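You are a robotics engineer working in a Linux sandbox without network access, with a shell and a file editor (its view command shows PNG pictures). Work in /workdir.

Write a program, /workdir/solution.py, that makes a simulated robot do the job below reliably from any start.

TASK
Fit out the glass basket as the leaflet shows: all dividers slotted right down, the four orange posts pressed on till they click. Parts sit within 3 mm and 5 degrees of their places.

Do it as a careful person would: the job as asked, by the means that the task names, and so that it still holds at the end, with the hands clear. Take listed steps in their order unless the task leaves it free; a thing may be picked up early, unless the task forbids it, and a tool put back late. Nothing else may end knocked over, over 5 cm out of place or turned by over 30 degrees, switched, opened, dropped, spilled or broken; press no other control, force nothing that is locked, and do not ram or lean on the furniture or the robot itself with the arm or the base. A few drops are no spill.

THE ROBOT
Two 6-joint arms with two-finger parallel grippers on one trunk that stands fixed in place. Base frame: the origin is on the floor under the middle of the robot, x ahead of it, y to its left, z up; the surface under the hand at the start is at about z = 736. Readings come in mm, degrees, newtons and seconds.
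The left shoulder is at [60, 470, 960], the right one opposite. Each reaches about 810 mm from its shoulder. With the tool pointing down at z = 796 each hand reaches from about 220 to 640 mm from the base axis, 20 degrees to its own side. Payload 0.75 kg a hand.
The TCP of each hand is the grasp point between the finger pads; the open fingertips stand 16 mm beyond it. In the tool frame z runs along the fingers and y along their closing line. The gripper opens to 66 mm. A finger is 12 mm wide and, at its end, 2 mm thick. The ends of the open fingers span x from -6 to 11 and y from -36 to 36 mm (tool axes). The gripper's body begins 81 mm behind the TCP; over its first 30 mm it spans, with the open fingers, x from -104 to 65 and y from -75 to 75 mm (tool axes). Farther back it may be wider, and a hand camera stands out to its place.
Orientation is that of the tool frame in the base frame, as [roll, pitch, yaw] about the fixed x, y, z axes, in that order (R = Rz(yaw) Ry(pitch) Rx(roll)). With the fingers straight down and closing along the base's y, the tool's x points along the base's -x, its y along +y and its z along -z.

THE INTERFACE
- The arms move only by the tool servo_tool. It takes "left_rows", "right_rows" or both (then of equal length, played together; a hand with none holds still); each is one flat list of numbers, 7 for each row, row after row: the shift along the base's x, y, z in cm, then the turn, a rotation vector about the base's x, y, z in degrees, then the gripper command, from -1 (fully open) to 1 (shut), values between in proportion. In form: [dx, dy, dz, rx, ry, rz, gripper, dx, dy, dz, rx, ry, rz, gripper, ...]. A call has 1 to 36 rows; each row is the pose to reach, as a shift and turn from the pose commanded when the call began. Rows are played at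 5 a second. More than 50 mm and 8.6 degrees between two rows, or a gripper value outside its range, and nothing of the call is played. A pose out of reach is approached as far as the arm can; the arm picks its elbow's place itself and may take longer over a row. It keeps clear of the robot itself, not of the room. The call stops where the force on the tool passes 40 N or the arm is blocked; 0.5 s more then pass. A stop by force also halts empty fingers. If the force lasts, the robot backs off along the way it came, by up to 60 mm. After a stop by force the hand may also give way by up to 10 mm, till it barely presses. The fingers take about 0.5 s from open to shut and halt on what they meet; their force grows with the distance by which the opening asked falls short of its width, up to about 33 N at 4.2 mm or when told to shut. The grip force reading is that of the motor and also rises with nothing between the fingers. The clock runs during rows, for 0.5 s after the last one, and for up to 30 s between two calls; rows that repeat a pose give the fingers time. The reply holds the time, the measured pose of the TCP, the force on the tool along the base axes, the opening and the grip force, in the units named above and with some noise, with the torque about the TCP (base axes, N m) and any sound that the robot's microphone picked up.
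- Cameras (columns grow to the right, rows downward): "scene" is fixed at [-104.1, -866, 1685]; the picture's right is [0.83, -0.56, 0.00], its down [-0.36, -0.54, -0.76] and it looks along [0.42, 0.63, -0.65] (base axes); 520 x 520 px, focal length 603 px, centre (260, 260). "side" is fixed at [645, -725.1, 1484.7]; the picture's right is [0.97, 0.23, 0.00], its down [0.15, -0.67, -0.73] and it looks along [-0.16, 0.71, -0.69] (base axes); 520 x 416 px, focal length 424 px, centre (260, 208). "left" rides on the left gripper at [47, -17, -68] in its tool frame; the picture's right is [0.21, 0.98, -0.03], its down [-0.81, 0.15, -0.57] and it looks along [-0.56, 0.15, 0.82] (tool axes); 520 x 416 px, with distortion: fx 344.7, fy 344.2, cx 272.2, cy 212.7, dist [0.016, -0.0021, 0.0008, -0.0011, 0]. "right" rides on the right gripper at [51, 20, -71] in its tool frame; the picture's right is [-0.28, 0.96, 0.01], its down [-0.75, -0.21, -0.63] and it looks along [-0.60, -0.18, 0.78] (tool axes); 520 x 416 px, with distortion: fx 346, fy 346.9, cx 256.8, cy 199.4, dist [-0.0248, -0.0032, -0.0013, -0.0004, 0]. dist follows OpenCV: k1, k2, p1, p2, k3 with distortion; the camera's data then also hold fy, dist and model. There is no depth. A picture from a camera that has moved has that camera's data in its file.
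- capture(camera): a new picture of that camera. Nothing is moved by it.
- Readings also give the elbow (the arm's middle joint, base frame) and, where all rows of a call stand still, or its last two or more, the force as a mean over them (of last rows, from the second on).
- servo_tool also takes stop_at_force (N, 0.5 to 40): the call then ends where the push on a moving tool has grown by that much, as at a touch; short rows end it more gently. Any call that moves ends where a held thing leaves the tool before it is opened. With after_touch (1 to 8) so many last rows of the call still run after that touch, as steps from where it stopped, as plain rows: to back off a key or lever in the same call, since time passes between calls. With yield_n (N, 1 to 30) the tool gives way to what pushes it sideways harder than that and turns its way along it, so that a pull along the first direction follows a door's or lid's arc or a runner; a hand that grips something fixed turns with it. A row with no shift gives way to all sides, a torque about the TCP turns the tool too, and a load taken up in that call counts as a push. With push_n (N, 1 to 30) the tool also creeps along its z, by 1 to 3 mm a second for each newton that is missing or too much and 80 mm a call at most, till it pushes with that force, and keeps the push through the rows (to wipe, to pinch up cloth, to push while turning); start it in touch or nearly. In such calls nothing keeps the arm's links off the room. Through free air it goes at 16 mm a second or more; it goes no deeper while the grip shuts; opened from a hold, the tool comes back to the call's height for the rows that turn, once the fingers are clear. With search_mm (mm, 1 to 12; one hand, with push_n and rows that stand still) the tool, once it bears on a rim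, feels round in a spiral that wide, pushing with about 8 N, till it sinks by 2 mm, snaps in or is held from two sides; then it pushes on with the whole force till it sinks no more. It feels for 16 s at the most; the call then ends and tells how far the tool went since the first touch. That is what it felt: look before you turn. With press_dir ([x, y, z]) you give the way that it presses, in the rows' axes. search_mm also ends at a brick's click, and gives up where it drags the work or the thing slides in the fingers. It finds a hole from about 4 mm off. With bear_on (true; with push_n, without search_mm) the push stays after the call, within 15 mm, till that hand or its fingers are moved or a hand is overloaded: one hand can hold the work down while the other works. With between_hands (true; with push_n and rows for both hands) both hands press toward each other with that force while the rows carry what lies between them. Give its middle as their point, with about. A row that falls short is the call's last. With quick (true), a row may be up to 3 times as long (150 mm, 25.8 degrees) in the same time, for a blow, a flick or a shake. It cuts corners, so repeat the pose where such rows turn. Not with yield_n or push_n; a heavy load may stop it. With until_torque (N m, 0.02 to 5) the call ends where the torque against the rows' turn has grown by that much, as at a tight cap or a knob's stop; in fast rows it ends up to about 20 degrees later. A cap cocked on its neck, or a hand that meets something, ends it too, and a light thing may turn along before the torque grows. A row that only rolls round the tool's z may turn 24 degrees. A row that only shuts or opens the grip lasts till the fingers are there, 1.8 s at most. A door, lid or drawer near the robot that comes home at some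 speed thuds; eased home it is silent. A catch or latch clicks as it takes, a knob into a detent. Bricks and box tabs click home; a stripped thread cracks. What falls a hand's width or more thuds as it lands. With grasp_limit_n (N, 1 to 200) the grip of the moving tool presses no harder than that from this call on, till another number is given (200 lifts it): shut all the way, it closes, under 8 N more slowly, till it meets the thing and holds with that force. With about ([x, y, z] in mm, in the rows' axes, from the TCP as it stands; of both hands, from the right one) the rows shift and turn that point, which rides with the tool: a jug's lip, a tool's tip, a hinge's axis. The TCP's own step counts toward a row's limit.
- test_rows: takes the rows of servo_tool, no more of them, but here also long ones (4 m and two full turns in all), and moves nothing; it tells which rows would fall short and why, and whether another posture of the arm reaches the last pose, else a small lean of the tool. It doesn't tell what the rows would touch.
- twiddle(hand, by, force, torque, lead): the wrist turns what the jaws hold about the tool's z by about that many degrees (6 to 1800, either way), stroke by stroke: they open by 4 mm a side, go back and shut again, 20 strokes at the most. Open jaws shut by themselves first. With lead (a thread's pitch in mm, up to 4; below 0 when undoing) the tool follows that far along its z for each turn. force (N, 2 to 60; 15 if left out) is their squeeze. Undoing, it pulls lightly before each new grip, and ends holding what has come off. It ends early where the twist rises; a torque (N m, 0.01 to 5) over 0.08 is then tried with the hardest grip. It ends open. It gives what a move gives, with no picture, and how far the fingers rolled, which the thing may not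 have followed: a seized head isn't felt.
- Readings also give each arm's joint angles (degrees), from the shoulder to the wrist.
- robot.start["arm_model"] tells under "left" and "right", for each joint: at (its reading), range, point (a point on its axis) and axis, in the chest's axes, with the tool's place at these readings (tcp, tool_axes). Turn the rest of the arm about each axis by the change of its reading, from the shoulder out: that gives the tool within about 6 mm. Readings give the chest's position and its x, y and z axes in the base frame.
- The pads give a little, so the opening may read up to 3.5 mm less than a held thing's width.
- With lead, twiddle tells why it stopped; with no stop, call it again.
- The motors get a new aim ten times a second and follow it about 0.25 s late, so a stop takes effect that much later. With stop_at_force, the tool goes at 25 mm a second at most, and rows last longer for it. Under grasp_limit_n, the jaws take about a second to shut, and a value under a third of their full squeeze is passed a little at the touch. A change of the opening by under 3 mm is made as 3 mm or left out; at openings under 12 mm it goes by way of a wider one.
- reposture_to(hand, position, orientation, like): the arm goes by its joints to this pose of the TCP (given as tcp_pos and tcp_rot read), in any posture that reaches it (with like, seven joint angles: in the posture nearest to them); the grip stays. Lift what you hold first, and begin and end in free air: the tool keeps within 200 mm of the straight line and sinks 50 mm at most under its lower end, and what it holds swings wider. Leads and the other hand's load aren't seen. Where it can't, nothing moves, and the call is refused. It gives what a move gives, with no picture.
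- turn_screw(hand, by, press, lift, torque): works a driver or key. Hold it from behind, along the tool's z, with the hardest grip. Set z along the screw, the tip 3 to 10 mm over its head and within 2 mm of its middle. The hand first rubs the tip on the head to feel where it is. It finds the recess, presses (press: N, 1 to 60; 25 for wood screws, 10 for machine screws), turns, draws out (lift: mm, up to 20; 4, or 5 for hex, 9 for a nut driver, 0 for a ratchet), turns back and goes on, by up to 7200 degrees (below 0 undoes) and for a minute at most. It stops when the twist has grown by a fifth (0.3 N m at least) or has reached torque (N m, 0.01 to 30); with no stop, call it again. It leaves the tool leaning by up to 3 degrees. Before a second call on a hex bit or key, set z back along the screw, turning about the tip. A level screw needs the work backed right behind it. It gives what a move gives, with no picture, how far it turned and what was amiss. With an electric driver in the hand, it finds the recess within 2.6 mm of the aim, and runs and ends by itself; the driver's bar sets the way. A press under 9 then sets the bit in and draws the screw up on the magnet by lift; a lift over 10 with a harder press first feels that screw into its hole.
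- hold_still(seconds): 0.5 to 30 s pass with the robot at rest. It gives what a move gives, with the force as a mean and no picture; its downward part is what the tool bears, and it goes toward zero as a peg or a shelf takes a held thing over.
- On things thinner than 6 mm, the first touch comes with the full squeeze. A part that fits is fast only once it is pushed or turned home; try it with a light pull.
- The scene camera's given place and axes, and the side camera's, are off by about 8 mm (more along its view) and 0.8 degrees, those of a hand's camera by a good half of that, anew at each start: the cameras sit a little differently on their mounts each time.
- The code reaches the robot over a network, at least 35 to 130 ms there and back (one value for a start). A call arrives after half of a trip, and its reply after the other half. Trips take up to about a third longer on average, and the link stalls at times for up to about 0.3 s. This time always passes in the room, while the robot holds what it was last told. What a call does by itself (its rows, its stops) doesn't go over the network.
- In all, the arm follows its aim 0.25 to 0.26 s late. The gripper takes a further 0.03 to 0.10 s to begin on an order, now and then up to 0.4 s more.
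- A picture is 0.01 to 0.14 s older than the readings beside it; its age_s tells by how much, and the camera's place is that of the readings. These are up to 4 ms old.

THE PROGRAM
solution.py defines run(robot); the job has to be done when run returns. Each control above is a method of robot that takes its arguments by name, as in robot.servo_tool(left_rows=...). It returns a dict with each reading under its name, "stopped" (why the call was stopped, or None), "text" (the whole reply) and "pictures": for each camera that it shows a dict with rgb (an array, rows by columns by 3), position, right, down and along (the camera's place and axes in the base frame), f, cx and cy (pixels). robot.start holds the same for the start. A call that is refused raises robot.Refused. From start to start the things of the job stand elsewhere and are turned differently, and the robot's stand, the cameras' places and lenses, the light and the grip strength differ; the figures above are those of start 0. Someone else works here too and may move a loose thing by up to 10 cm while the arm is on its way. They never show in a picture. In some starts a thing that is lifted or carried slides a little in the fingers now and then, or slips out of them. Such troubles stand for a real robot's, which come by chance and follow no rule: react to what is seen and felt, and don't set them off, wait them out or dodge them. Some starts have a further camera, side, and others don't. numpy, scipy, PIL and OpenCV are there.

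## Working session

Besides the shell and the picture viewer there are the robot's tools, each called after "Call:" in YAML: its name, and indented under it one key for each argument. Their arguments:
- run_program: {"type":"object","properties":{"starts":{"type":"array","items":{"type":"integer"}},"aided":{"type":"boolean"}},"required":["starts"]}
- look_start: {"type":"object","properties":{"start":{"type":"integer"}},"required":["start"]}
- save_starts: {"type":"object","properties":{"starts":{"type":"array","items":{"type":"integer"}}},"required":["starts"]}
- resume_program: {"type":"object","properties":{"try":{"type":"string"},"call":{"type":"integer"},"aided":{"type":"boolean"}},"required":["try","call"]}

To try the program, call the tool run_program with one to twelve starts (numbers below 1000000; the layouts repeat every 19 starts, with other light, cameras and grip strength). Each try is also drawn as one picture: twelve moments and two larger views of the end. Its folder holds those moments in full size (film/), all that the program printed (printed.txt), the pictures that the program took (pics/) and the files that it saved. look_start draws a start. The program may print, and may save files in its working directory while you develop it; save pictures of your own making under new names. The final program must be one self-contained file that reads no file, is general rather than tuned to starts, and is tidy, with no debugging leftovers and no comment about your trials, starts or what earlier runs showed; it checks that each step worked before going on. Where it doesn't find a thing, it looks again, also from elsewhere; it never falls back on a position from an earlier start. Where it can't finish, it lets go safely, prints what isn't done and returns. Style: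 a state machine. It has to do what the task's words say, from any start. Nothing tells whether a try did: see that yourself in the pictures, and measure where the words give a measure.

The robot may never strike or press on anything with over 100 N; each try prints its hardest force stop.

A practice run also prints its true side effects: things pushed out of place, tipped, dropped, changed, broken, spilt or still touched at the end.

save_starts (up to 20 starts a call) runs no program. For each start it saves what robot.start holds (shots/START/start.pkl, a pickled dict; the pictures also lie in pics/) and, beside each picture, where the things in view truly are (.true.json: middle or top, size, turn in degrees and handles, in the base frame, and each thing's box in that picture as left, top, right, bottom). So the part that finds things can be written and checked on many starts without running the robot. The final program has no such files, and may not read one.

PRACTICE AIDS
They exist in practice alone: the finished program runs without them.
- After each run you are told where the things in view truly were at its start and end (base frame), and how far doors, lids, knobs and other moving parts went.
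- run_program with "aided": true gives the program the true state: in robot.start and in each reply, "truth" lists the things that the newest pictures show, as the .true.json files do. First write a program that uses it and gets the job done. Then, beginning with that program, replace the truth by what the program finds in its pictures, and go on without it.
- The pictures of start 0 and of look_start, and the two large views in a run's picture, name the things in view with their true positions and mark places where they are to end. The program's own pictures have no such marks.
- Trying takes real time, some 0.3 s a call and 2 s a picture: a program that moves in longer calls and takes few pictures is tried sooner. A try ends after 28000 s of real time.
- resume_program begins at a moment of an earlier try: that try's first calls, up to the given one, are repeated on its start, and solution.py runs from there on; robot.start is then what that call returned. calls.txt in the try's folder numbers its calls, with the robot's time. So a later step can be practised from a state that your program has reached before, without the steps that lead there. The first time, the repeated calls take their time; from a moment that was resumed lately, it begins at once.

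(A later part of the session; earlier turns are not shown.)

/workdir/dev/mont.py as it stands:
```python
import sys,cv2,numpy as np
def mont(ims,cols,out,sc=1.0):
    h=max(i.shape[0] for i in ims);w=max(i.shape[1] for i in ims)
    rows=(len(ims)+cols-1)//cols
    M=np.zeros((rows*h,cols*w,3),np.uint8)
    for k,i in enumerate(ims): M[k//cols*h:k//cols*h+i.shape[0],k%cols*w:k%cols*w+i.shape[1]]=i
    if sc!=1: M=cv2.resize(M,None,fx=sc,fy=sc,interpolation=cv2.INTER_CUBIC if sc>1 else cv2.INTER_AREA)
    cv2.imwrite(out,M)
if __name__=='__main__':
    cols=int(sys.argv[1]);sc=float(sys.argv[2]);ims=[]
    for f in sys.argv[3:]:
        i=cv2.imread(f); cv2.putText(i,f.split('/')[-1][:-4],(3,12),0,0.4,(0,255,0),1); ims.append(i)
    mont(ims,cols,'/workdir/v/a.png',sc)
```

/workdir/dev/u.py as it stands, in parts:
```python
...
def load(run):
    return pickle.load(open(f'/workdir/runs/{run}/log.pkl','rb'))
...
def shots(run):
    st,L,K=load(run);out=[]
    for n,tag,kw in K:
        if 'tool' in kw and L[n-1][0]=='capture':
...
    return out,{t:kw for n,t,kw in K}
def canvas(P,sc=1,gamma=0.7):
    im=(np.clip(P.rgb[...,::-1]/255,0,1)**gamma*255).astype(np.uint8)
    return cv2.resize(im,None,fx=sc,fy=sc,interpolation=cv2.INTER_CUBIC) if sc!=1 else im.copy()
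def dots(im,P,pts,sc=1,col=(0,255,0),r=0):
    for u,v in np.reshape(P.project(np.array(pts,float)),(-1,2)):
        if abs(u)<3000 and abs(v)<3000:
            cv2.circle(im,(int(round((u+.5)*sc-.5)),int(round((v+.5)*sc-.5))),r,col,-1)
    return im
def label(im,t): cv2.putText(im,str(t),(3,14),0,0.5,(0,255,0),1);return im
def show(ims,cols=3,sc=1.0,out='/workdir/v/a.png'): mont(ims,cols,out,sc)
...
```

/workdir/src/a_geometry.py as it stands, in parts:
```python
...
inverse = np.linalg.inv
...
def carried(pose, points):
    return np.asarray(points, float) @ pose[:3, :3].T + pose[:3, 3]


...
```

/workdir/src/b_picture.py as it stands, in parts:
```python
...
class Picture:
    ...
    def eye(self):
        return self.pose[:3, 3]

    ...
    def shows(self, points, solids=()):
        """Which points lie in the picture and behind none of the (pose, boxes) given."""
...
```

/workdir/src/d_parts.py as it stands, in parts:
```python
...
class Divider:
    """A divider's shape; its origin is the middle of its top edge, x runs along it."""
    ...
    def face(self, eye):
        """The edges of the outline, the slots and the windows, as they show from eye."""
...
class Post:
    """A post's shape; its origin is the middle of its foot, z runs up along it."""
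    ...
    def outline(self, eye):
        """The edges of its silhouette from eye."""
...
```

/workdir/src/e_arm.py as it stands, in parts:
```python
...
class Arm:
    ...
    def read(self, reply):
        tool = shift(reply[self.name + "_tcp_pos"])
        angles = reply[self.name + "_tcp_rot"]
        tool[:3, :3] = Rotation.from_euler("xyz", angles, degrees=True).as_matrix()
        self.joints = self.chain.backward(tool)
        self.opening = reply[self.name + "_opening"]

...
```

```bash
cd /workdir && cat src/e_arm.py
```

```text
# --------------------------------------------------------------------------
# An arm: its true pose from its readings, and moves that allow for friction
# --------------------------------------------------------------------------

WIDE = 66.0
SAG = np.array([0, 0.21, 0.11, 0.6, 0.6, 0])                # degrees for each N m of own weight
GIVE = np.array([0.2, 0.27, 0.19, 0.6, 0.42, 0.6])           # degrees for each N m of load
PLAY = np.array([0.13, 0.58, 0.42, 0.12, 0.17, 0.18])       # half the dead band of friction
PLAY_BY_LOAD = np.array([0, 0.085, 0, 0, 0, 0])
SIGHT_HOLE = np.array([20, 0, 16])      # the camera aims through this point of the tool's frame
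HAND = np.array([[0, 0, -25, 45], [-10, 35, -100, 58], [-10, -35, -100, 58], [-85, 0, -117, 38],
                 [0, 0, -160, 50]])
BODY = np.array([[[-65, -75, -200], [50, 75, -65]], [[-115, -30, -150], [0, 30, -90]]])


def finger_boxes(opening):
    """The fingers, as slices that thicken from the tips, and their knuckles."""
    finger = np.array([[[-4 - 0.36 * back, 0, 8 - back],
                        [10 + 0.17 * back, 5 + 0.4 * back, 16 - back]]
                       for back in range(0, 80, 8)] + [[[10, 0, -62], [32, 34, -38]]])
    finger += opening / 2 * Y + [[-1], [1]]
    return np.concatenate([finger, finger * [1, -1, 1]])


def hand_balls(tool):
    return np.c_[carried(tool, HAND[:, :3]), HAND[:, 3]]


def gap(balls, others):
    return (norm(balls[:, None, :3] - others[:, :3], axis=2) - balls[:, 3:] - others[:, 3]).min()


class Arm:
    def __init__(self, robot, name):
        self.robot, self.name = robot, name
        self.chain = Chain(robot.start["arm_model"][name], robot.start["chest position"])
        self.side = np.sign(self.chain.shoulder[1])
        self.read(robot.start)
        self.preview = Picture(robot.start["pictures"][name])
        self.mount = inverse(self.chain.forward(self.joints)) @ self.preview.pose
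        self.base, self.offsets, self.camera = np.eye(4), np.zeros(6), self.mount
        self.slack, self.trim = np.zeros(6), np.zeros(6)
        self.aim = self.chain.forward(self.order(self.joints, self.slack))
        self.asked = WIDE
        self.load, self.other = None, None
        self.balance = np.ones(3)

    def read(self, reply):
        tool = shift(reply[self.name + "_tcp_pos"])
        angles = reply[self.name + "_tcp_rot"]
        tool[:3, :3] = Rotation.from_euler("xyz", angles, degrees=True).as_matrix()
        self.joints = self.chain.backward(tool)
        self.opening = reply[self.name + "_opening"]

    @property
    def tool(self):
        return self.tool_at(self.joints)

    def tool_at(self, joints):
        return self.base @ self.chain.forward(joints + self.offsets)

    def joints_for(self, tool):
        return self.chain.backward(inverse(self.base) @ tool) - self.offsets

    def strain(self, tool):
        """0 for an easy pose; over 1 near full stretch, a joint's end or a straight wrist."""
        wrist = self.chain.wrist(inverse(self.base) @ tool)
        q = self.joints_for(tool)
        return max(0, (norm(wrist) - 530) / 60, (260 - norm(wrist[:2])) / 110, (q[1] - 65) / 12,
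                   (32 - q[4]) / 17, (q[4] - 105) / 15, (max(abs(q[[3, 5]])) - 135) / 30)

    def play(self, joints):
        return PLAY + PLAY_BY_LOAD * np.abs(self.chain.loads(joints))

    def order(self, joints, slack):
        """The joints to command so that the arm comes to rest at these."""
        return joints - SAG * self.chain.loads(joints) + slack * self.play(joints) + self.trim

    def send(self, aims, **options):
        """Play commanded poses; gives the last reply."""
        grip = 1 - 2 * self.asked / WIDE
        dense = []
        for before, aim in zip([self.aim, *aims], aims):
            change = difference(aim, before)
            count = int(max(norm(change[:3]) / 8, norm(change[3:]) / 48)) + 1
            dense += [nudged(before, change * (k + 1) / count) for k in range(count)]
        for first in range(0, len(dense), 36):
            part = dense[first:first + 36]
            change = difference(np.array(part), self.aim)
            rows = np.c_[change[:, 3:] / 10, change[:, :3], np.full(len(part), grip)]
            reply = self.robot.servo_tool(**{self.name + "_rows": rows.ravel().tolist()}, **options)
            self.read(reply)
            self.aim = part[-1]
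            if reply["stopped"] or any("out of reach" in key for key in reply):
                self.slack, self.trim = np.zeros(6), np.zeros(6)
                self.aim = self.chain.forward(self.order(self.joints, self.slack))
                raise Trouble(f"the {self.name} arm stopped short")
        return reply

    def follow(self, path, free=True, **options):
        """Move through joint positions; in free air, learn from where the arm ends."""
        start, slack, aims = self.joints, self.slack, []
        for before, joints in zip([start, *path], path):
            slack = np.clip(slack + (joints - before) / 0.06, -1, 1)
            aims.append(self.chain.forward(self.order(joints, slack)))
        reply = self.send(aims, **options)
        play = self.play(self.joints)
        lag = wrapped(self.chain.backward(self.aim) - self.order(self.joints, 0))
        sliding = slack * (self.joints - start) > 0.15
        self.slack = np.where(sliding, slack, np.clip(lag / play, -1, 1))
        if free:
            self.trim = self.trim + 0.75 * (lag - self.slack * play)
        return reply

    def slide(self, target, step=20.0, free=True, **options):
        """Move the tool in a straight line, by about step mm a row."""
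        start = self.tool
        change = difference(target, start)
        count = int(max(norm(change[:3]) / 5, norm(change[3:]) / step)) + 1
        return self.follow([self.joints_for(nudged(start, change * (k + 1) / count))
                            for k in range(count)], free, **options)

    def lowest(self, tool):
        points = [[0, 0, 16], [65, 0, -81], [-104, 0, -81]]
        if self.load is not None:
            points += list(carried(self.load.in_hand, self.load.corners))
        return carried(tool, points)[:, 2].min()

    def swing(self, target):
        """Move joint by joint, sinking no lower on the way than at the lower end."""
        start, end = self.joints, self.joints_for(target)
        floor = min(self.lowest(self.tool), self.lowest(target))
        change = difference(target, self.tool)
        count = int(max(norm(change[:3]) / 5.5, norm(change[3:]) / 28,
                        np.abs(end - start).max() / 7)) + 2
        path = []
        for t in np.arange(1, count + 1) / count:
            tool = self.tool_at(start + (end - start) * (t - 0.08 * np.sin(2 * np.pi * t)))
            path.append(self.joints_for(shift(max(0, floor - self.lowest(tool)) * Z) @ tool))
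        self.follow(path + [end])

    def settle(self, target, within=1.0, height=2.5, lever=100.0, tries=8):
        """Correct the pose in small steps; lever is the mm that a radian of error counts."""
        weights = np.r_[np.full(3, np.radians(lever)), 1, 1, within / height]
        for _ in range(tries):
            miss = difference(target, self.tool) * weights
            if norm(miss) < within:
                return True
            rates = self.chain.jacobian(self.joints + self.offsets) * weights[:, None]
            damping = np.diag([0.3, 6, 0.3, 0.1, 0.1, 0.1])
            self.follow([self.joints + np.linalg.solve(rates.T @ rates + damping, rates.T @ miss)])
        return norm(difference(target, self.tool) * weights) < within

    def press(self, force):
        """Bear down on what the hand touches with about this force, and ease off again."""
        start = self.chain.backward(self.aim)
        torques = -force * np.degrees(self.chain.jacobian(self.joints)[5]) / 1000
        shares = np.r_[np.linspace(0.1, 1, 10), 1, 1]
        aims = list(self.chain.forward(start + np.outer(shares, GIVE * torques)))
        before = self.tool
        try:
            reply = self.send(aims)
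        finally:
            note('press', force, torques, 'lag', wrapped(self.chain.backward(self.aim) - self.order(self.joints, 0)), 'moved', difference(self.tool, before))
        note('  force', reply[self.name + '_force'], reply[self.name + '_wrist_torque'], self.chain.jacobian(self.joints).T @ np.r_[reply[self.name + '_wrist_torque'], np.degrees(reply[self.name + '_force']) / 1000])
        self.slack = np.zeros(6)
        self.send([self.chain.forward(self.order(self.joints, 0) + share * GIVE * torques)
                   for share in (0.6, 0.3, 0)])
        return reply

    def set_fingers(self, opening, rows=3):
        self.asked = opening
        return self.send([self.aim] * rows)

    def looking(self, eye, target, spin=0, yaw=None):
        """The tool's pose at which the camera looks from eye at target, past the fingers."""
        def aimed(way):
            x, y, z = way
            return turn(X, heading([z, -y])) @ turn(Y, heading([np.hypot(y, z), x]))

        start = hand_pose(eye, heading(target - eye) if yaw is None else yaw)
        return (start @ aimed((target - eye) @ start[:3, :3]) @ turn(Z, spin)
                @ aimed(SIGHT_HOLE - self.camera[:3, 3]).T @ shift(-self.camera[:3, 3]))

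    def would_see(self, tool, points):
        """The share of the points that the camera would show with the tool at this pose."""
        self.preview.pose = tool @ self.camera
        self.preview.blockers = [(tool, finger_boxes(WIDE)), *self.other.solids()]
        return self.preview.shows(points).mean()

    def viewpoint(self, eye, target, spin=0, yaw=None):
        """As looking, from as near to eye as the arm gets with ease."""
        home = self.chain.shoulder + [260, -160 * self.side, 200]
        options = [self.looking(eye + part * (home - eye), target, spin, yaw)
                   for part in np.linspace(0, 1, 21)]
        return min(options, key=lambda tool: max(self.strain(tool), 0.85))

    def balls(self, tool):
        """Balls (middle and radius) that cover the hand and the forearm."""
        links = self.chain.links(self.chain.backward(tool))
        forearm = np.linspace(links[2][:3, 3], links[4][:3, 3], 5)
        return np.r_[hand_balls(tool), np.c_[forearm, np.full(5, 50)]]

    def solids(self):
        return [(self.tool, np.r_[finger_boxes(self.opening), BODY])]

    def photograph(self):
        picture = Picture(self.robot.capture(camera=self.name)["pictures"][self.name], self.balance)
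        picture.joints = self.joints = self.chain.backward(picture.pose @ inverse(self.mount))
        picture.pose = self.tool @ self.camera
        picture.blockers = [(self.tool, finger_boxes(self.opening)), *self.other.solids()]
        keep('shot', pose=picture.pose, tool=self.tool, opening=self.opening, blockers=picture.blockers, other=self.other.tool, balance=self.balance)
        return picture


def calibrate(arms, sights, basket, scale):
    """Fit each arm's joint offsets, foot and camera mount to its sights of the basket.

    A sight is (arm, joints, the camera's pose in the basket's frame at scale 1).
    Gives the basket's pose, the kit's scale and each sight's miss in mm.
    """
    spread = np.r_[0.5, 0.5, 0.5, 6, 6, 6, 1, 0.5, 0.5, 2.5, 2.5, 2.5, 0.3, 0.3, 0.3, 3, 3, 6]
    groups = [[k for k, sight in enumerate(sights) if sight[0] is arm] for arm in arms]
    joints, cameras = (np.array([sight[k] for sight in sights]) for k in (1, 2))

    def adopt(values):
        for arm, own in zip(arms, values[5:].reshape(len(arms), -1) * spread):
            arm.base = nudged(shift(arm.chain.shoulder), own[:6]) @ shift(-arm.chain.shoulder)
            arm.offsets = own[6:12]
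            arm.camera = arm.mount @ nudged(np.eye(4), own[12:])
        return (nudged(levelled(basket), np.r_[0, 0, values[:4] * [10, 50, 50, 50]]),
                scale * (1 + 0.05 * values[4]))

    def misses(values):
        pose, size = adopt(values)
        seen = cameras.copy()
        seen[:, :3, 3] *= size
        result = np.zeros((len(sights), 6))
        for arm, group in zip(arms, groups):
            if group:
                result[group] = difference(arm.tool_at(joints[group]) @ arm.camera,
                                           pose @ seen[group])
        return result * [6, 6, 6, 1, 1, 1]

    def errors(values):
        miss = misses(values) / 0.35
        return np.r_[(miss / (1 + (miss ** 2).sum(1, keepdims=True) / 25) ** 0.35).ravel(), values]

    values = least_squares(errors, np.zeros(5 + len(arms) * len(spread)), max_nfev=40).x
    return *adopt(values), norm(misses(values), axis=1)
```

```bash
cd /workdir && cat src/f_job.py
```

```text
# --------------------------------------------------------------------------
# The job
# --------------------------------------------------------------------------

EASY = 0.92                     # the most strain that a plan may ask of an arm
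TRAVEL = 140.0                  # everything travels at least this high over the table
WORK = np.array([480.0, 0.0, 738.0])        # where the first look goes
CALIBRATION_VIEWS = (           # eye and target from the basket's middle, spin; for the left arm
    ([-60, 300, 330], [0, 30, 0], -35), ([-120, 250, 240], [-10, 30, 0], 35),
    ([-90, 90, 360], [-30, 30, 0], -50), ([-100, 100, 250], [-40, 60, 0], 0),
    ([-110, 110, 350], [-20, 20, 0], 50), ([-250, 60, 250], [-20, 20, 0], -35),
    ([-290, 40, 340], [-30, 0, 0], 30), ([-220, 220, 300], [-20, 20, 0], 0))
TRAY_VIEWS = (                  # eye and target from the middle of a tray's side of the table
    ([-150, -70, 380], [-130, -30, 60]), ([-150, 70, 380], [-130, 30, 60]),
    ([-10, 60, 360], [10, 30, 60]), ([-10, -60, 360], [10, -30, 60]))


class Step:
    """A part that the leaflet asks for, and its seat in the basket's frame."""

    def __init__(self, name, part, seat):
        self.name, self.part, self.seat = name, part, seat
        self.done, self.troubles = False, 0


def leaflet_steps(scale):
    """Grey dividers from left to right, blue ones from near to far, then the posts."""
    top = (DIVIDER_SEAT + HEIGHT) * Z
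    return ([Step(f"grey divider {k + 1} from the left", Divider("grey", scale),
                  shift((top - slot * Y) * scale)) for k, slot in enumerate(SLOTS)]
            + [Step(f"blue divider {k + 1} from the front", Divider("blue", scale),
                    shift((top + slot * X) * scale) @ turn(Z, 90)) for k, slot in enumerate(SLOTS)]
            + [Step(f"{depth} {side} post", Post(scale),
                    shift(np.array([x * PEG, y * PEG, POST_SEAT]) * scale))
               for depth, x in (("far", 1), ("near", -1)) for side, y in (("left", 1), ("right", -1))])


def raised(pose, height):
    return shift(height * Z) @ pose


def easiest(arm, part, pose, grip, rise):
    """The strain and the tool's pose for a grip on a part, which may be turned as it fits."""
    options = []
    for spin in turn(Z, part.spins):
        tool = pose @ spin @ grip
        outward = wrapped(heading(-tool[:3, 0]) - heading(tool[:3, 3] - arm.chain.shoulder))
        if abs(outward) < 125:
            strain = max(arm.strain(tool), arm.strain(raised(tool, rise)))
            options.append((strain ** 2 + (strain > EASY) + abs(outward) / 200, strain, tool))
    return min(options, key=lambda option: option[0])[1:]


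class Job:
    """The state machine: each state is a method that gives the next one."""

    def __init__(self, robot):
        self.arms = left, right = Arm(robot, "left"), Arm(robot, "right")
        left.other, right.other = right, left
        self.basket, self.pose, self.home = Basket(0.97), None, None
        self.steps, self.step = [], None
        self.parts = {}
        self.arm = self.part = self.grip = None

    @property
    def seat(self):
        return self.pose @ self.step.seat

    # ---- moves ----

    def rise(self, arm):
        lack = self.pose[2, 3] + TRAVEL - arm.lowest(arm.tool)
        if lack > 5:
            target = raised(arm.tool, lack)
            arm.slide(target, 15)

    def travel(self, arm, target):
        """Go up, across and down to the target."""
        self.rise(arm)
        lack = self.pose[2, 3] + TRAVEL - arm.lowest(target)
        arm.swing(raised(target, max(lack, 0)))
        if lack > 0:
            arm.slide(target, 15)

    def park(self, arm):
        target = hand_pose([340, 370 * arm.side, 1000], -15 * arm.side, 5)
        if norm(arm.tool[:3, 3] - target[:3, 3]) > 30:
            self.travel(arm, target) if self.pose is not None else arm.swing(target)

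    def watch(self, arm, points, normal):
        """Have this arm look down at points near the other hand, along about the normal."""
        others, middle = arm.other.balls(arm.other.tool), points.mean(0)
        options = []
        for bearing, slope, distance, spin in itertools.product(
                range(50, 190, 10), (30, 42, 54), (290, 350, 420), (0, 20, -20)):
            way = (turn(Z, bearing * arm.side) @ turn(Y, -slope))[:3, 0]
            tool = arm.looking(middle + distance * way, middle, spin)
            crowding = max(0, 1 - (gap(arm.balls(tool), others) - 50) / 100)
            options.append((max(arm.strain(tool), crowding) ** 4 + distance / 500 + abs(spin) / 400
                            - abs(way @ normal), tool))
        options.sort(key=lambda option: option[0])
        _, tool = min(options[:60], key=lambda o: o[0] - 2 * arm.would_see(o[1], points))
        arm.asked = WIDE
        self.travel(arm, tool)

    # ---- looks ----

    def sight(self, arm, guess):
        """Look at the empty basket; gives a sight for calibrate and the pose seen, or None."""
        picture = arm.photograph()
        guess = self.basket.spotted(picture, shift(WORK)) if guess is None else guess
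        seen = self.basket.sought(picture, guess)
        note(arm.name, 'sight', None if seen is None else difference(seen, guess))
        if seen is None:
            return None
        tints = self.basket.rim_tints(picture, seen, self.basket.in_view(picture, seen)[1])
        arm.balance = arm.balance * (BEIGE / np.median(tints, 0)) ** 0.5
        camera = inverse(seen) @ picture.pose
        camera[:3, 3] /= self.basket.scale
        return (arm, picture.joints, camera), seen

    def follow_basket(self, pictures):
        pose = self.basket.followed(pictures, self.pose)
        if pose is None:
            raise Trouble("the basket is not in sight")
        note('basket', difference(pose, self.pose)[2:5])
        self.pose = pose

    def look_at_load(self, arm):
        """Measure how the part lies in the hand, and where the basket is."""
        if arm.opening < 1.2:
            arm.load = None
            raise Trouble("the part has left the hand")
        pictures = arm.photograph(), arm.other.photograph()
        pose = arm.load.in_fingers(*pictures, arm.tool, [(self.pose, self.basket.boxes)])
        if pose is None:
            raise Trouble("the part in the hand is not in sight")
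        arm.load.in_hand = inverse(arm.tool) @ pose
        keep('held', pose=pose, colour=arm.load.colour, basket=self.pose)
        for picture in pictures:
            picture.blockers.append((pose, arm.load.boxes))
        return pictures

    # ---- plans ----

    def placings(self, step, pose):
        """The (cost, arm, grip) with which a step can be done with the basket at pose."""
        for arm, (cost, grip) in itertools.product(self.arms, step.part.grips()):
            strain, _ = easiest(arm, step.part, pose @ step.seat, grip, 70)
            if strain < EASY:
                yield cost + strain ** 2, arm, grip

    def pickings(self, colour):
        """The (cost, arm, grip, part) with which a part of this colour can be taken."""
        for part in itertools.chain(*self.parts.values()):
            if part.colour == colour:
                for arm, (cost, grip) in itertools.product(self.arms, part.grips()):
                    strain, _ = easiest(arm, part, part.pose, grip, 100)
                    if strain < EASY:
                        yield cost + strain ** 2, arm, grip, part

    def plans(self, step, pose, pickings):
        """The pickings that serve a step, with their whole cost; a divider may change hands."""
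        placings = list(self.placings(step, pose))
        for cost, arm, grip, part in pickings:
            cost += (norm(part.pose[:3, 3] - carried(pose, step.seat[:3, 3])) / 500) ** 2
            for more, placer, hold in placings:
                if placer is arm and (hold == grip).all():
                    yield cost + more, arm, grip, part
                elif (placer is not arm and isinstance(part, Divider)
                      and gap(hand_balls(grip), hand_balls(turn(Z, 180) @ hold)) > 15):
                    yield cost + more + 2, arm, grip, part

    def place_for_basket(self, steps):
        """The basket's pose, drawn the least from its place, at which the steps can be done."""
        pickings = {step: list(self.pickings(step.part.colour)) for step in steps}
        for pull in range(0, 101, 10):
            pose = self.home @ shift(-pull * X)
            if all(any(self.plans(step, pose, pickings[step])) for step in steps):
                return pose @ shift(-min(pull, 15) * X)
        return None

    # ---- states ----

    def calibrating(self):
        """Find the basket, and learn from its grid where each arm truly is."""
        sights, self.pose = [], None
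        for arm in self.arms:
            self.park(arm)
        for arm in self.arms:
            mirror = np.array([1, arm.side, 1])
            for eye, target, spin in (([-200, 230, 440], NONE, 0), *CALIBRATION_VIEWS):
                middle = WORK if self.pose is None else self.pose[:3, 3]
                arm.swing(arm.viewpoint(middle + mirror * eye, middle + mirror * target,
                                        spin * arm.side))
                found = self.sight(arm, self.pose)
                if found:
                    sights.append(found[0])
                    self.pose, scale, misses = calibrate(self.arms, sights, found[1],
                                                         self.basket.scale)
                    self.basket = Basket(scale)
            self.park(arm)
        note('cal', self.pose[:3, 3], heading(self.pose[:3, 0]), scale * 354.6, misses)
        for a in self.arms: note(a.offsets, difference(a.camera, a.mount), a.balance)
        keep('basket', pose=self.pose, scale=scale)
        self.home, self.steps = self.pose, leaflet_steps(self.basket.scale)
        return self.surveying

    def surveying(self):
        """Find the parts on both sides of the basket."""
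        for arm in self.arms:
            self.park(arm.other)
            table = self.home @ shift([-10, 350 * arm.side, 0])
            pictures = []
            arm.asked = WIDE
            for eye, target in TRAY_VIEWS:
                self.travel(arm, arm.viewpoint(*carried(table, [eye, target]),
                                               yaw=heading(table[:3, 0])))
                pictures.append(arm.photograph())
                pictures[-1].blockers.append((self.pose, self.basket.bulk))
            self.parts[arm] = (standing_dividers(pictures, table, self.basket.scale)
                               + standing_posts(pictures, table, self.basket.scale))
        return self.choosing

    def choosing(self):
        """Take the leaflet's next step, and choose the part, the hand and the grip for it."""
        steps = [step for step in self.steps if not step.done and step.troubles < 4]
        if not steps:
            return self.finishing
        self.step = step = steps[0]
        note('====', step.name)
        plans = list(self.plans(step, self.pose, self.pickings(step.part.colour)))
        away = norm(self.pose[:3, 3] - self.home[:3, 3]) > 15
        if not plans or (away and step.name.startswith("near")):
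            self.goal = self.place_for_basket([step for step in steps if "near" not in step.name])
            if self.goal is None or norm(self.goal[:3, 3] - self.pose[:3, 3]) < 6:
                raise Trouble(f"no part is in reach for the {step.name}")
            return self.sliding_basket
        cost, self.arm, self.grip, self.part = min(plans, key=lambda plan: plan[0])
        note('plan', cost, self.arm.name, self.grip[:3, 3], np.degrees(np.arcsin(self.grip[0, 2])), self.part.pose[:3, 3])
        return self.picking

    def sliding_basket(self):
        """Draw the basket near enough for the open steps, or push it back to its place."""
        goal = self.goal
        options = []
        for arm, lean in itertools.product(self.arms, range(0, 31, 10)):
            wall = np.array([-(INNER + OUTER) / 2, 0, RIM]) * self.basket.scale
            grip = hand_pose(wall - 6 * Z, -90 * arm.side, lean) @ shift(-4 * X)
            options.append((max(arm.strain(pose @ grip) for pose in (self.pose, goal, raised(goal, 90)))
                            + lean / 200, arm, grip))
        strain, arm, grip = min(options, key=lambda option: option[0])
        note('slide basket', difference(goal, self.pose), arm.name, strain)
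        self.park(arm.other)
        arm.asked = 30
        self.travel(arm, raised(self.pose @ grip, 60))
        self.watch(arm.other, carried(self.pose, self.basket.rims[::20, 0]), self.pose[:3, 1])
        self.follow_basket([arm.photograph(), arm.other.photograph()])
        arm.settle(raised(self.pose @ grip, 40), 2)
        arm.slide(self.pose @ grip, 10)
        arm.set_fingers(0, 4)
        note('wall', arm.opening)
        arm.slide(goal @ grip, 5, free=False)
        note('slid', difference(arm.tool, goal @ grip))
        arm.follow([arm.joints], free=False)
        arm.set_fingers(30)
        self.rise(arm)
        self.pose = levelled(arm.tool @ inverse(grip))
        self.pose[2, 3] = self.home[2, 3]
        self.follow_basket([arm.photograph(), arm.other.photograph()])
        note('off goal', difference(self.pose, goal))
        return self.choosing

    def picking(self):
        """Look at the part from close by, grip it and lift it clear."""
        arm, part = self.arm, self.part
        _, tool = easiest(arm, part, part.pose, self.grip, 100)
        grip = inverse(part.pose) @ tool
        self.park(arm.other)
        arm.asked = WIDE
        self.travel(arm, raised(tool, 70))
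        part.pose = part.followed([arm.photograph()])
        if part.pose is None:
            raise Trouble("the part is no longer there")
        tool = part.pose @ grip
        arm.asked = 18 if isinstance(part, Divider) else 40
        arm.slide(raised(tool, 42), 8)
        arm.settle(raised(tool, 42), 2)
        arm.slide(tool, 10)
        arm.settle(tool, 1.2, tries=3)
        note('at part', difference(arm.tool, tool))
        in_hand = inverse(arm.tool) @ part.pose
        arm.set_fingers(0, 4)
        note('shut', arm.opening, difference(arm.tool, tool))
        for parts in self.parts.values():
            if part in parts:
                parts.remove(part)
        if arm.opening < 1.2:
            raise Trouble("the fingers missed the part")
        part.in_hand = shift(carried(in_hand, grip[:3, 3]) * [1, 0, 1]) @ inverse(grip)
        arm.load = part
        arm.slide(raised(arm.tool, 30), 6, free=False)
        self.rise(arm)
        return self.carrying

    def carrying(self):
        arm, part = self.arm, self.arm.load
        strain, _ = easiest(arm, part, self.seat, inverse(part.in_hand), 70)
        note('carry strain', strain)
        if strain > 1.05:
            return self.handing_over
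        return self.slotting if isinstance(part, Divider) else self.pegging

    def handing_over(self):
        """Pass the divider to the other hand, in the air."""
        giver, taker, part = self.arm, self.arm.other, self.arm.load
        if carried(inverse(part.in_hand), NONE)[0] > 0:
            part.in_hand = part.in_hand @ turn(Z, 180)
        held = inverse(part.in_hand)
        holds = [(cost + max(0, 30 - gap(hand_balls(held), hand_balls(turn(Z, 180) @ hold))) / 20,
                  turn(Z, 180) @ hold)
                 for cost, arm, hold in self.placings(self.step, self.pose) if arm is taker]
        hold = min(holds, key=lambda option: option[0])[1]
        meetings = [shift([x, y, self.pose[2, 3] + 230]) @ turn(Z, -90 * giver.side) @ turn(Y, tilt)
                    for x in (400, 350, 450) for y in (0, 40, -40) for tilt in (0, 8, -8)]
        meeting = min(meetings, key=lambda pose: max(giver.strain(pose @ held), taker.strain(pose @ hold)))
        note('meet', meeting[:3, 3], giver.strain(meeting @ held), taker.strain(meeting @ hold), hold[:3, 3], np.degrees(np.arcsin(hold[0, 2])), gap(hand_balls(held), hand_balls(hold)))
        self.park(taker)
        self.travel(giver, meeting @ held)
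        self.watch(taker, carried(meeting, part.outer[::4, 0]), meeting[:3, 1])
        self.look_at_load(giver)
        tool = giver.tool @ part.in_hand @ hold
        taker.asked = 30
        taker.swing(raised(tool, 60) @ shift(-30 * Z))
        taker.slide(raised(tool, 35), 12)
        taker.settle(raised(tool, 35), 2)
        taker.slide(tool, 10)
        taker.settle(tool, 1.2, tries=4)
        in_hand = inverse(taker.tool) @ giver.tool @ part.in_hand
        taker.set_fingers(0, 4)
        note('taken', taker.opening, difference(taker.tool, tool))
        if taker.opening < 1.2:
            raise Trouble("the other hand missed the divider")
        part.in_hand = shift(carried(in_hand, hold[:3, 3]) * [1, 0, 1]) @ inverse(hold)
        giver.set_fingers(30)
        giver.load, taker.load, self.arm = None, part, taker
        giver.slide(raised(giver.tool, 40) @ shift(-30 * Z), 12)
        return self.slotting

    def slotting(self):
        """Lead the divider's ends into their guides, the farther one first, and lower it."""
        arm, part = self.arm, self.arm.load
        _, tool = easiest(arm, part, self.seat, inverse(part.in_hand), 70)
        seat = inverse(self.pose) @ tool @ part.in_hand
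        clear = (RIM - DIVIDER_SEAT) * part.scale
        self.park(arm.other)
        self.travel(arm, raised(tool, clear + 30))
        self.watch(arm.other, carried(raised(self.seat, clear + 20), part.outer[::4, 0] * [1, 1, 1.4]), self.seat[:3, 1])
        self.follow_basket(self.look_at_load(arm))
        away = -np.sign(carried(inverse(part.in_hand), NONE)[0])

        def held(height, ahead=0.0, dip=0.0):
            foot = shift(-part.size[2] * Z)
            return (self.pose @ seat @ foot @ shift([away * ahead, 0, height]) @ turn(Y, away * dip)
                    @ inverse(part.in_hand @ foot))

        arm.slide(held(clear + 15, -2, 2.8), 6)
        arm.settle(held(clear + 15, -2, 2.8), 1.5, lever=200)
        note('over slot', difference(arm.tool, held(clear + 15, -2, 2.8)))
        arm.follow([arm.joints_for(held(clear + height, ahead, dip)) for height, ahead, dip in (
            (8, -2, 2.8), (2, -2, 2.8), (0, -2, 2.8), (0, 1.5, 2.8), (0, 1.5, 2.8), (-4, 1.5, 1.8),
            (-8, 1.5, 0.8), (-12, 0.5, 0))], free=False)
        note('entered', difference(arm.tool, held(clear - 12, 0.5)))
        self.follow_basket(self.look_at_load(arm))
        note('corners', carried(inverse(self.pose @ seat) @ arm.tool @ part.in_hand, part.corners[:2]).ravel() - part.corners[:2].ravel())
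        reply = arm.slide(held(-3), 6, free=False)
        note('down', difference(arm.tool, held(0)), reply[arm.name + '_force'])
        arm.set_fingers(18)
        arm.load = None
        arm.slide(raised(arm.tool, 35), 10)
        arm.asked = WIDE
        self.rise(arm)
        return self.checking_divider

    def checking_divider(self):
        part = self.step.part
        pictures = [arm.photograph() for arm in self.arms]
        self.basket.contents.append((self.step.seat, part.boxes))
        self.follow_basket(pictures)
        top = part.top * [[1], [1], [0], [1]]
        views = [(picture, top[picture.shows(carried(self.seat, top[:, 0]))]) for picture in pictures]
        pose = fitted(self.seat, views, (3, 2, 1.5), (1e-3, 1, 0.1, 1e-3, 0.3, 3))
        note('seated', agreement(pose, views), difference(inverse(self.seat) @ pose, np.eye(4)))
        keep('seated', pose=pose, colour=part.colour, basket=self.pose)
        self.step.done = True
        return self.choosing

    def pegging(self):
        """Set the post on its peg and press it home."""
        arm, part = self.arm, self.arm.load
        _, tool = easiest(arm, part, self.seat, inverse(part.in_hand), 70)
        peg = (PEG_TOP - POST_SEAT) * part.scale
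        self.park(arm.other)
        self.travel(arm, raised(tool, peg + 20))
        self.watch(arm.other, carried(self.seat, part.corners), tool[:3, 1])
        self.follow_basket(self.look_at_load(arm))
        seat = self.seat @ turn(Z, heading((inverse(self.seat) @ tool @ part.in_hand)[:3, 0]))
        tool = seat @ inverse(part.in_hand)
        arm.slide(raised(tool, peg + 5), 6)
        arm.settle(raised(tool, peg + 5), 0.8, lever=40)
        note('over peg', difference(arm.tool, raised(tool, peg + 5)))
        arm.photograph()
        reply = arm.slide(raised(tool, 6), 6, free=False)
        note('on peg', difference(arm.tool, tool), reply[arm.name + '_force'])
        arm.photograph()
        for force in (20, 28, 36):
            clicked = "snap" in arm.press(force).get("heard", "")
            note('pressed', difference(arm.tool, tool))
            self.look_at_load(arm)
            miss = difference(arm.tool @ part.in_hand, seat)
            note('post off', miss)
            if clicked:
                break
        else:
            raise Trouble("the post did not click")
        arm.set_fingers(40)
        arm.load = None
        self.rise(arm)
        self.basket.contents.append((self.step.seat, part.boxes))
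        self.step.done = True
        return self.choosing

    def recovering(self):
        self.step.troubles += 9
        for arm in self.arms:
            arm.photograph()
        return self.finishing

    def finishing(self):
        for arm in self.arms:
            self.park(arm)
        for step in self.steps:
            if not step.done:
                print("Not done:", step.name)
                break
        return None


def run(robot):
    job = Job(robot)
    state = job.calibrating
    while state:
        try:
            state = state()
        except Trouble as trouble:
            print(f"{state.__name__}: {trouble}")
            note('TROUBLE', state.__name__, trouble)
            state = job.recovering
```

```bash
cd /workdir && cat dev/rec.py dev/u.py dev/ed.py vv.py t11.py
```

```text
# ---- development recorder ----
import pickle as _pk, time as _time, traceback as _tb
np.set_printoptions(precision=2,suppress=True,linewidth=220)
_NOTES=[];_LOG=[]
def note(*a):
    _NOTES.append(f'[{len(_LOG)}] '+' '.join(f'{x:.2f}' if isinstance(x,float) else str(x) for x in a))
_KEPT=[]
def keep(tag,**kw): _KEPT.append((len(_LOG),tag,kw))
class _Rec:
    def __init__(s,r): s.r=r;s.start=r.start;s.Refused=r.Refused;s.truth=r.start.get('truth')
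    def __getattr__(s,name):
        def f(**kw):
            o=getattr(s.r,name)(**kw);d=dict(o);s.truth=o.get('truth')
            d['pictures']={c:dict(p,rgb=cv2.imencode('.png',p['rgb'])[1]) for c,p in o.get('pictures',{}).items()}
            _LOG.append((name,kw,d))
            odd={k:v for k,v in o.items() if v and not any(k.endswith(x) for x in('angles','text','elbow','taken','torque','_rot','force','_pos','position','z of','pictures','time_s','axes','opening','truth'))}
            if odd: note('REPLY',odd)
            return o
        return f
_run=run
def run(robot):
    t=_time.time()
    try: _run(_Rec(robot))
    except BaseException:
        note(_tb.format_exc());print(_tb.format_exc()[-700:])
    finally:
        note('real',_time.time()-t,'cpu',_time.process_time())
        open('notes.txt','w').write('\n'.join(_NOTES)+'\n')
        _pk.dump((robot.start,_LOG,_KEPT),open('log.pkl','wb'))
import pickle,numpy as np,cv2,sys,glob,json,time
sys.path.insert(0,'/workdir/dev')
from mont import mont
np.set_printoptions(precision=2,suppress=True,linewidth=200)
def note(*a): print(*[f"{x:.2f}" if isinstance(x,(float,np.floating)) else x for x in a])
def keep(*a,**k): pass
for _f in sorted(glob.glob('/workdir/src/*.py')): exec(compile(open(_f).read(),_f,'exec'))
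def load(run):
    return pickle.load(open(f'/workdir/runs/{run}/log.pkl','rb'))
def raw(entry):
    c,p=list(entry[2]['pictures'].items())[0]
    return c,dict(p,rgb=cv2.imdecode(p['rgb'],1))
def shots(run):
    st,L,K=load(run);out=[]
    for n,tag,kw in K:
        if 'tool' in kw and L[n-1][0]=='capture':
            c,p=raw(L[n-1]);P=Picture(p,kw.get('balance',1));P.pose=kw['pose'];P.tool=kw['tool'];P.opening=kw['opening'];P.tag=tag;P.name=c;P.n=n;P.truth=L[n-1][2].get('truth')
            P.blockers=kw.get('blockers',[(P.tool,finger_boxes(P.opening))]);P.kw=kw;out.append(P)
    return out,{t:kw for n,t,kw in K}
def canvas(P,sc=1,gamma=0.7):
    im=(np.clip(P.rgb[...,::-1]/255,0,1)**gamma*255).astype(np.uint8)
    return cv2.resize(im,None,fx=sc,fy=sc,interpolation=cv2.INTER_CUBIC) if sc!=1 else im.copy()
def dots(im,P,pts,sc=1,col=(0,255,0),r=0):
    for u,v in np.reshape(P.project(np.array(pts,float)),(-1,2)):
        if abs(u)<3000 and abs(v)<3000:
            cv2.circle(im,(int(round((u+.5)*sc-.5)),int(round((v+.5)*sc-.5))),r,col,-1)
    return im
def label(im,t): cv2.putText(im,str(t),(3,14),0,0.5,(0,255,0),1);return im
def show(ims,cols=3,sc=1.0,out='/workdir/v/a.png'): mont(ims,cols,out,sc)
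def crop(P,c,sc,w=320,gamma=1.0):
    u,v=P.project(np.array(c,float))
    M=np.array([[sc,0,w/2-u*sc],[0,sc,w/2-v*sc]])
    im=cv2.warpAffine(canvas(P,1,gamma),M,(w,w),flags=cv2.INTER_CUBIC)
    def d(pts,col=(0,255,0),r=1):
        for p in P.project(pts): cv2.circle(im,tuple(int(a) for a in np.clip(np.round(M@[*p,1]),-999,9999)),r,col,-1)
    return im,d
ring=lambda r,z,n=12:np.array([[r*np.cos(a),r*np.sin(a),z] for a in np.arange(n)*2*np.pi/n])
def layout(s):
    out=[]
    for n in range(s,60,19):
        for f in glob.glob(f'/workdir/shots/{n}/pics/*.true.json'):
            for t in json.load(open(f))['things']:
                if not any(o['name']==t['name'] and norm(np.subtract(o['centre'],t['centre']))<8 for o in out): out.append(t)
    return out
class Fake:
    def __init__(s,n): s.start=pickle.load(open(f'/workdir/shots/{n}/start.pkl','rb'))
import re
class F:
    def __init__(s,n):
        import glob
        s.p=glob.glob(f'/workdir/src/{n}*')[0];s.s=open(s.p).read()
    def rep(s,a,b,n=1):
        assert s.s.count(a)>=1 and (n!=1 or s.s.count(a)==1),(s.s.count(a),a[:80]);s.s=s.s.replace(a,b);s.save();return s
    def span(s,name,after=''):
        o=s.s.index(after) if after else 0
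        m=re.compile(r'^( *)(@[\w.]+\n *)?(def|class) '+name+r'\b',re.M).search(s.s,o);assert m,name
        e=re.compile(r'\n\n+(?= {0,%d}\S)'%len(m[1])).search(s.s,m.end())
        return m.start(),(e.start()+1 if e else len(s.s.rstrip('\n'))+1)
    def fn(s,name,new,after=''):
        a,b=s.span(name,after);new=new.strip('\n')
        s.s=s.s[:a]+new+'\n'+s.s[b:] if new else s.s[:a].rstrip('\n')+'\n'+s.s[b:];s.save();return s
    def add(s,name,new,after=''):
        a,b=s.span(name,after);new=new.strip('\n');s.s=s.s[:b]+('\n' if new[0]==' ' else '\n\n')+new+'\n'+s.s[b:];s.save();return s
    def get(s,name,after=''):
        a,b=s.span(name,after);return s.s[a:b]
    def save(s): open(s.p,'w').write(s.s)
exec(open('dev/u.py').read())
run=sys.argv[1];sel=sys.argv[2:];sc=1.0;cols=3
if sel[0].startswith('s'): sc=float(sel[0][1:]);sel=sel[1:];cols=int(3.2/sc)
S,K=shots(run);st,L,KK=load(run);k=K['basket']['scale'] if 'basket' in K else 1
def want(n): return any((int(a.split('-')[0])<=n<=int(a.split('-')[-1])) for a in sel)
ims=[]
for P in S:
    if not want(P.n): continue
    im=canvas(P)
    for n,tag,kw in KK:
        if tag in('held','seated') and 0<=n-P.n<=1:
            part=Post(k) if kw['colour']=='orange' else Divider(kw['colour'],k);eye=carried(inverse(kw['pose']),P.eye)
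            e=part.outline(eye) if kw['colour']=='orange' else part.face(eye) if tag=='held' and abs(eye[1])>40 else part.top
            P.blockers=P.blockers[:2];p=carried(kw['pose'],e[:,0]);dots(im,P,p[P.shows(p)],col=(0,255,0))
    ims.append(label(im,f'{P.n} {P.name}'))
show(ims,min(cols,len(ims)),sc)
exec(open('dev/u.py').read())
for s in map(int,sys.argv[1:]) if sys.argv[1:] else range(19):
    T=layout(s);b=[t for t in T if 'basket' in t['name']][0];k=b['size'][0]/354.6;z=b['foot_top_z'][0]
    J=Job(Fake(s));J.pose=J.home=shift([*b['centre'][:2],z])@turn(Z,wrapped(b['yaw'],90));J.basket=Basket(k);J.steps=leaflet_steps(k)
    P=[]
    for t in T:
        if 'divider' in t['name']: p=Divider(t['name'][:4],k);p.pose=shift([*t['centre'][:2],z+65*k])@turn(Z,wrapped(t['yaw'],180));P.append(p)
        if 'post' in t['name']: p=Post(k);p.pose=shift([*t['centre'][:2],z+4]);P.append(p)
    J.parts={0:P};note=lambda *a:0;out=f'{s:2d} ';t0=time.time()
    while 1:
        try: st=J.choosing()
        except Trouble as e: out+=' !!!';J.step.done=True;continue
        if st==J.finishing: break
        if st==J.sliding_basket:
            J.pose=J.goal;out+=f' <{norm(J.goal[:3,3]-J.home[:3,3]):.0f}>'
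            continue
        strain,_=easiest(J.arm,J.part,J.seat,J.grip,70)
        out+=f" {J.arm.name[0]}{'*' if J.grip[0,3]<-100 else ''}{np.degrees(np.arcsin(J.grip[0,2])):.0f}{'H' if strain>1.05 else ''}";P.remove(J.part);J.step.done=True
    print(out,'%.0fs'%(time.time()-t0))
```

```bash
cd /workdir && for s in 1 2 4 5 6; do echo "== $s"; grep -n -B9 TROUBLE runs/010_start$s/notes.txt | cut -c1-200; grep -A2 ' cal ' runs/010_start$s/notes.txt | cut -c1-260; done
```

```text
== 1
40-[66] carry strain 0.19
41-[71] in fingers [0.84 0.67 0.48] 235 7 [-0.04  0.21 -0.09 -0.9  -0.06 -0.43]
42-[71] is_at [(871, 0.95), (59, 0.43), (186, 0.89)]
43-[71] is_at [(871, 0.95), (59, 0.43), (186, 0.89)]
44-[71] is_at [(981, 0.9), (56, 0.0), (190, 0.88)]
45-[71] is_at [(1200, 0.76), (42, 0.0), (188, 0.89)]
46-[71] is_at [(1498, 0.36), (61, 0.27), (163, 0.85)]
47-[71] is_at [(1494, 0.6), (75, 0.06), (157, 0.89)]
48-[71] is_at [(1456, 0.58), (97, 0.43), (149, 0.89)]
49:[71] TROUBLE slotting the basket is not in sight
[40] cal [532.29 -35.35 750.34] -15.49 324.38 [0.46 0.24 0.25 0.16 0.37 0.33 0.22 0.2  0.24 0.77 0.33 0.21 0.26 0.25 0.53 0.64 0.4  0.32]
[40] [-0.31 -0.45 -0.46 -0.26 -1.16 -1.8 ] [ 0.14 -0.16 -0.09 -1.09  7.81  1.83] [1.   0.96 1.05]
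[40] [ 0.02  0.04 -0.37 -1.92  1.78  2.58] [-0.17 -0.17  0.02 -2.92  1.73  5.88] [1.01 1.01 0.98]
== 2
64-[94] carry strain 0.55
65-[99] in fingers [0.8  0.83 0.49] 197 3 [ 0.01 -0.2   0.2   3.54 -0.12  1.57]
66-[99] is_at [(732, 0.9), (130, 0.9)]
67-[99] is_at [(396, 0.93), (32, 0.19), (130, 0.92)]
68-[99] is_at [(1039, 0.64), (55, 0.09), (133, 0.87)]
69-[99] is_at [(1041, 0.64), (55, 0.1), (133, 0.87)]
70-[99] is_at [(1017, 0.54), (170, 0.3), (116, 0.88)]
71-[99] is_at [(1074, 0.57), (85, 0.39), (127, 0.89)]
72-[99] is_at [(399, 0.92), (32, 0.34), (130, 0.92)]
73:[99] TROUBLE slotting the basket is not in sight
[40] cal [467.51  -9.3  731.47] 11.93 358.81 [0.37 0.43 0.5  0.3  0.19 0.37 0.56 0.27 0.99 0.46 0.32 0.8  0.42 0.57 0.28 0.45 0.47]
[40] [-0.4  -0.03 -0.47 -0.02 -0.84  0.27] [-0.16  0.19 -0.01 -5.52  2.9   2.9 ] [0.93 1.01 1.1 ]
[40] [-0.23 -0.2   0.21 -0.64  1.8  -2.69] [ 0.09 -0.15 -0.04 -0.74 -0.38  1.25] [0.97 1.02 1.02]
== 4
44-[74] entered [-0.14  0.32 -0.02  1.    0.59  0.02]
45-[76] in fingers [0.64 0.77 0.37] 226 2 [ 0.05 -0.37 -0.08 -0.21  0.13 -1.05]
46-[76] is_at [(842, 0.85), (8, 0.88), (186, 0.94)]
47-[76] is_at [(894, 0.84), (38, 0.0), (187, 0.92)]
48-[76] is_at [(842, 0.85), (8, 0.88), (186, 0.94)]
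49-[76] is_at [(682, 0.87), (18, 0.0), (183, 0.94)]
50-[76] is_at [(608, 0.88), (18, 0.32), (170, 0.95)]
51-[76] is_at [(894, 0.84), (33, 0.0), (187, 0.93)]
52-[76] is_at [(756, 0.86), (16, 0.07), (185, 0.94)]
53:[76] TROUBLE slotting the basket is not in sight
[40] cal [430.16  14.97 747.91] 5.46 349.38 [0.35 0.6  0.33 0.33 0.34 0.37 0.2  0.41 0.29 0.28 0.6  0.48 0.29 0.27 0.4 ]
[40] [-0.39 -0.15  0.1   0.9   2.02  0.75] [-0.04  0.15  0.01 -1.71  1.29 -3.15] [1.08 1.01 0.9 ]
[40] [ 1.   -0.2   0.13 -4.46  1.7  -2.75] [ 0.06  0.01 -0.   -3.1  -5.14  1.97] [1.11 1.   0.88]
== 5
121-[199] carry strain 0.66
122-[204] in fingers [0.77 0.81 0.41] 209 6 [-0.04  0.19  0.09  0.77 -0.03 -0.32]
123-[204] is_at [(454, 0.94), (125, 0.98), (18, 0.0)]
124-[204] is_at [(454, 0.94), (125, 0.98), (18, 0.0)]
125-[204] is_at [(403, 0.92), (123, 0.98), (24, 0.1)]
126-[204] is_at [(509, 0.85), (123, 0.98), (26, 0.07)]
127-[204] is_at [(443, 0.46), (248, 0.05), (23, 0.16)]
128-[204] is_at [(258, 0.62), (102, 0.75), (320, 0.07)]
129-[204] is_at [(385, 0.82), (128, 0.94), (59, 0.06)]
130:[204] TROUBLE slotting the basket is not in sight
[40] cal [431.68 107.73 742.89] 16.64 325.46 [0.47 0.23 0.37 0.47 0.28 0.24 0.29 0.24 0.27 0.6  0.55 0.48 0.24 0.27 0.64 0.66 0.09 0.41]
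[40] [-0.53 -0.14  0.13  1.35 -0.87 -4.28] [-0.62 -0.1  -0.07  0.59  1.01 -1.18] [1.01 1.02 0.95]
[40] [ 0.16 -0.5   0.37 -1.67  0.54 -0.55] [ 0.25  0.31 -0.04  1.63  3.66 -1.34] [1.   1.04 0.96]
== 6
129-[211] carry strain 0.60
130-[216] in fingers [0.88 0.84 0.74] 192 12 [ 0.01 -0.21 -0.03  2.75 -0.05 -0.06]
131-[216] is_at [(419, 0.96), (105, 0.97)]
132-[216] is_at [(193, 0.51), (88, 0.8), (285, 0.08)]
133-[216] is_at [(375, 0.57), (104, 0.97), (44, 0.06)]
134-[216] is_at [(475, 0.65), (106, 0.97), (30, 0.01)]
135-[216] is_at [(519, 0.77), (107, 0.96), (4, 0.1)]
136-[216] is_at [(419, 0.96), (105, 0.97)]
137-[216] is_at [(464, 0.87), (106, 0.97)]
138:[216] TROUBLE slotting the basket is not in sight
[40] cal [461.3   62.91 730.44] 6.85 361.14 [0.53 0.55 0.49 0.31 0.37 0.14 0.49 0.27 0.31 0.4  0.64 0.38 0.34 0.28 0.52 0.4  0.38 0.35]
[40] [ 0.14  0.19  0.1  -0.09 -0.31  0.93] [-0.14 -0.11 -0.03  7.96  1.97 -5.06] [1.03 1.04 0.92]
[40] [-0.63 -0.1  -0.14  2.67  0.    0.58] [-0.44 -0.35  0.01  1.92 -0.01  0.48] [1.   1.03 0.97]
```

```bash
cd /workdir && for s in 3 8 9; do echo "== $s"; grep -n -B5 TROUBLE runs/010_start$s/notes.txt | cut -c1-300; done
```

```text
== 3
145-[231] plan 2.77 right [-134.44    0.     -6.  ] 35.00 [ 530.6  -360.65  813.63]
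146-[235] divider followed 0.72 [0.   0.   0.01 0.02 0.28 0.01]
147-[237] at part [-0.01  0.18 -0.08  0.23 -0.02  0.46]
148-[238] shut 3.20 [-0.1   0.19 -0.04  0.32 -0.03  0.26]
149-[239] REPLY {'stopped': 'stopped in row 6 (right hand): the held thing left the tool; the commanded pose is now the measured one', 'stopped in row 6 (right hand)': 'the held thing left the tool; the commanded pose is now the measured one'}
150:[239] TROUBLE picking the right arm stopped short
== 8
184-[303] in fingers [0.87 0.88] [ 0.   -0.25  0.    0.09 -0.04  0.84]
185-[303] post off [ 0.33  0.37 -0.22 -2.2   0.69  0.87]
186-[305] ==== far right post
187-[305] plan 0.94 right [-0.    0.   27.57] 45.00 [ 586.75 -247.15  739.67]
188-[309] post followed [0.25] [-0.   -0.   -0.   -1.24  0.65 -0.  ]
189:[309] TROUBLE picking the part is no longer there
== 9
122-[187] basket [-0.08 -0.22  0.11]
123-[187] seated 0.91 [-0.   -0.07  0.01  0.   -0.31 -0.37]
124-[187] ==== blue divider 2 from the front
125-[187] plan 1.04 right [-63.65   0.    -6.  ] 35.00 [ 503.32 -171.2   795.16]
126-[191] divider followed 0.48 [-0.    0.    0.28 -0.01 -0.31  0.01]
127:[191] TROUBLE picking the part is no longer there
```

```bash
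cd /workdir && cat > vm.py <<'E'
# montage across runs: python3 vm.py [s0.8] run:n,n-m ...
exec(open('dev/u.py').read())
sel=sys.argv[1:];sc=1.0;cols=3
if sel[0].startswith('s'): sc=float(sel[0][1:]);sel=sel[1:];cols=int(3.2/sc)
ims=[]
for a in sel:
    run,ns=a.split(':');run=run.replace('/','_start')
    S,K=shots(run);st,L,KK=load(run);k=K['basket']['scale'] if 'basket' in K else 1
    want=lambda n:any((int(a.split('-')[0])<=n<=int(a.split('-')[-1])) for a in ns.split(','))
    for P in S:
        if not want(P.n): continue
        im=canvas(P)
        for n,tag,kw in KK:
            if tag in('held','seated') and 0<=n-P.n<=1:
                part=Post(k) if kw['colour']=='orange' else Divider(kw['colour'],k);eye=carried(inverse(kw['pose']),P.eye)
                e=part.outline(eye) if kw['colour']=='orange' else part.face(eye) if tag=='held' and abs(eye[1])>40 else part.top
                P.blockers=P.blockers[:2];p=carried(kw['pose'],e[:,0]);dots(im,P,p[P.shows(p)],col=(0,255,0))
        ims.append(label(im,f'{run} {P.n} {P.name}'))
show(ims,min(cols,len(ims)),sc)
E
python3 vm.py s0.8 010/3:235,240,241 010/8:309 010/9:191 010/1:70,71 010/2:98,99 010/5:204 010/6:215,216; ls runs/010_start3 runs/010_start3/film; tail -5 runs/010_start3/calls.txt | cut -c1-300
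```

```text
runs/010_start3:
calls.txt
film
film.png
log.pkl
notes.txt
pics
printed.txt
solution.py

runs/010_start3/film:
00_0s.png
01_22s.png
02_50s.png
03_72s.png
04_98s.png
05_117s.png
06_151s.png
07_181s.png
08_229s.png
09_275s.png
10_339s.png
11_390s.png
240 383.4 s capture
241 383.5 s capture
242 385.7 s servo_tool
243 388.4 s servo_tool
244 390.2 s servo_tool
```

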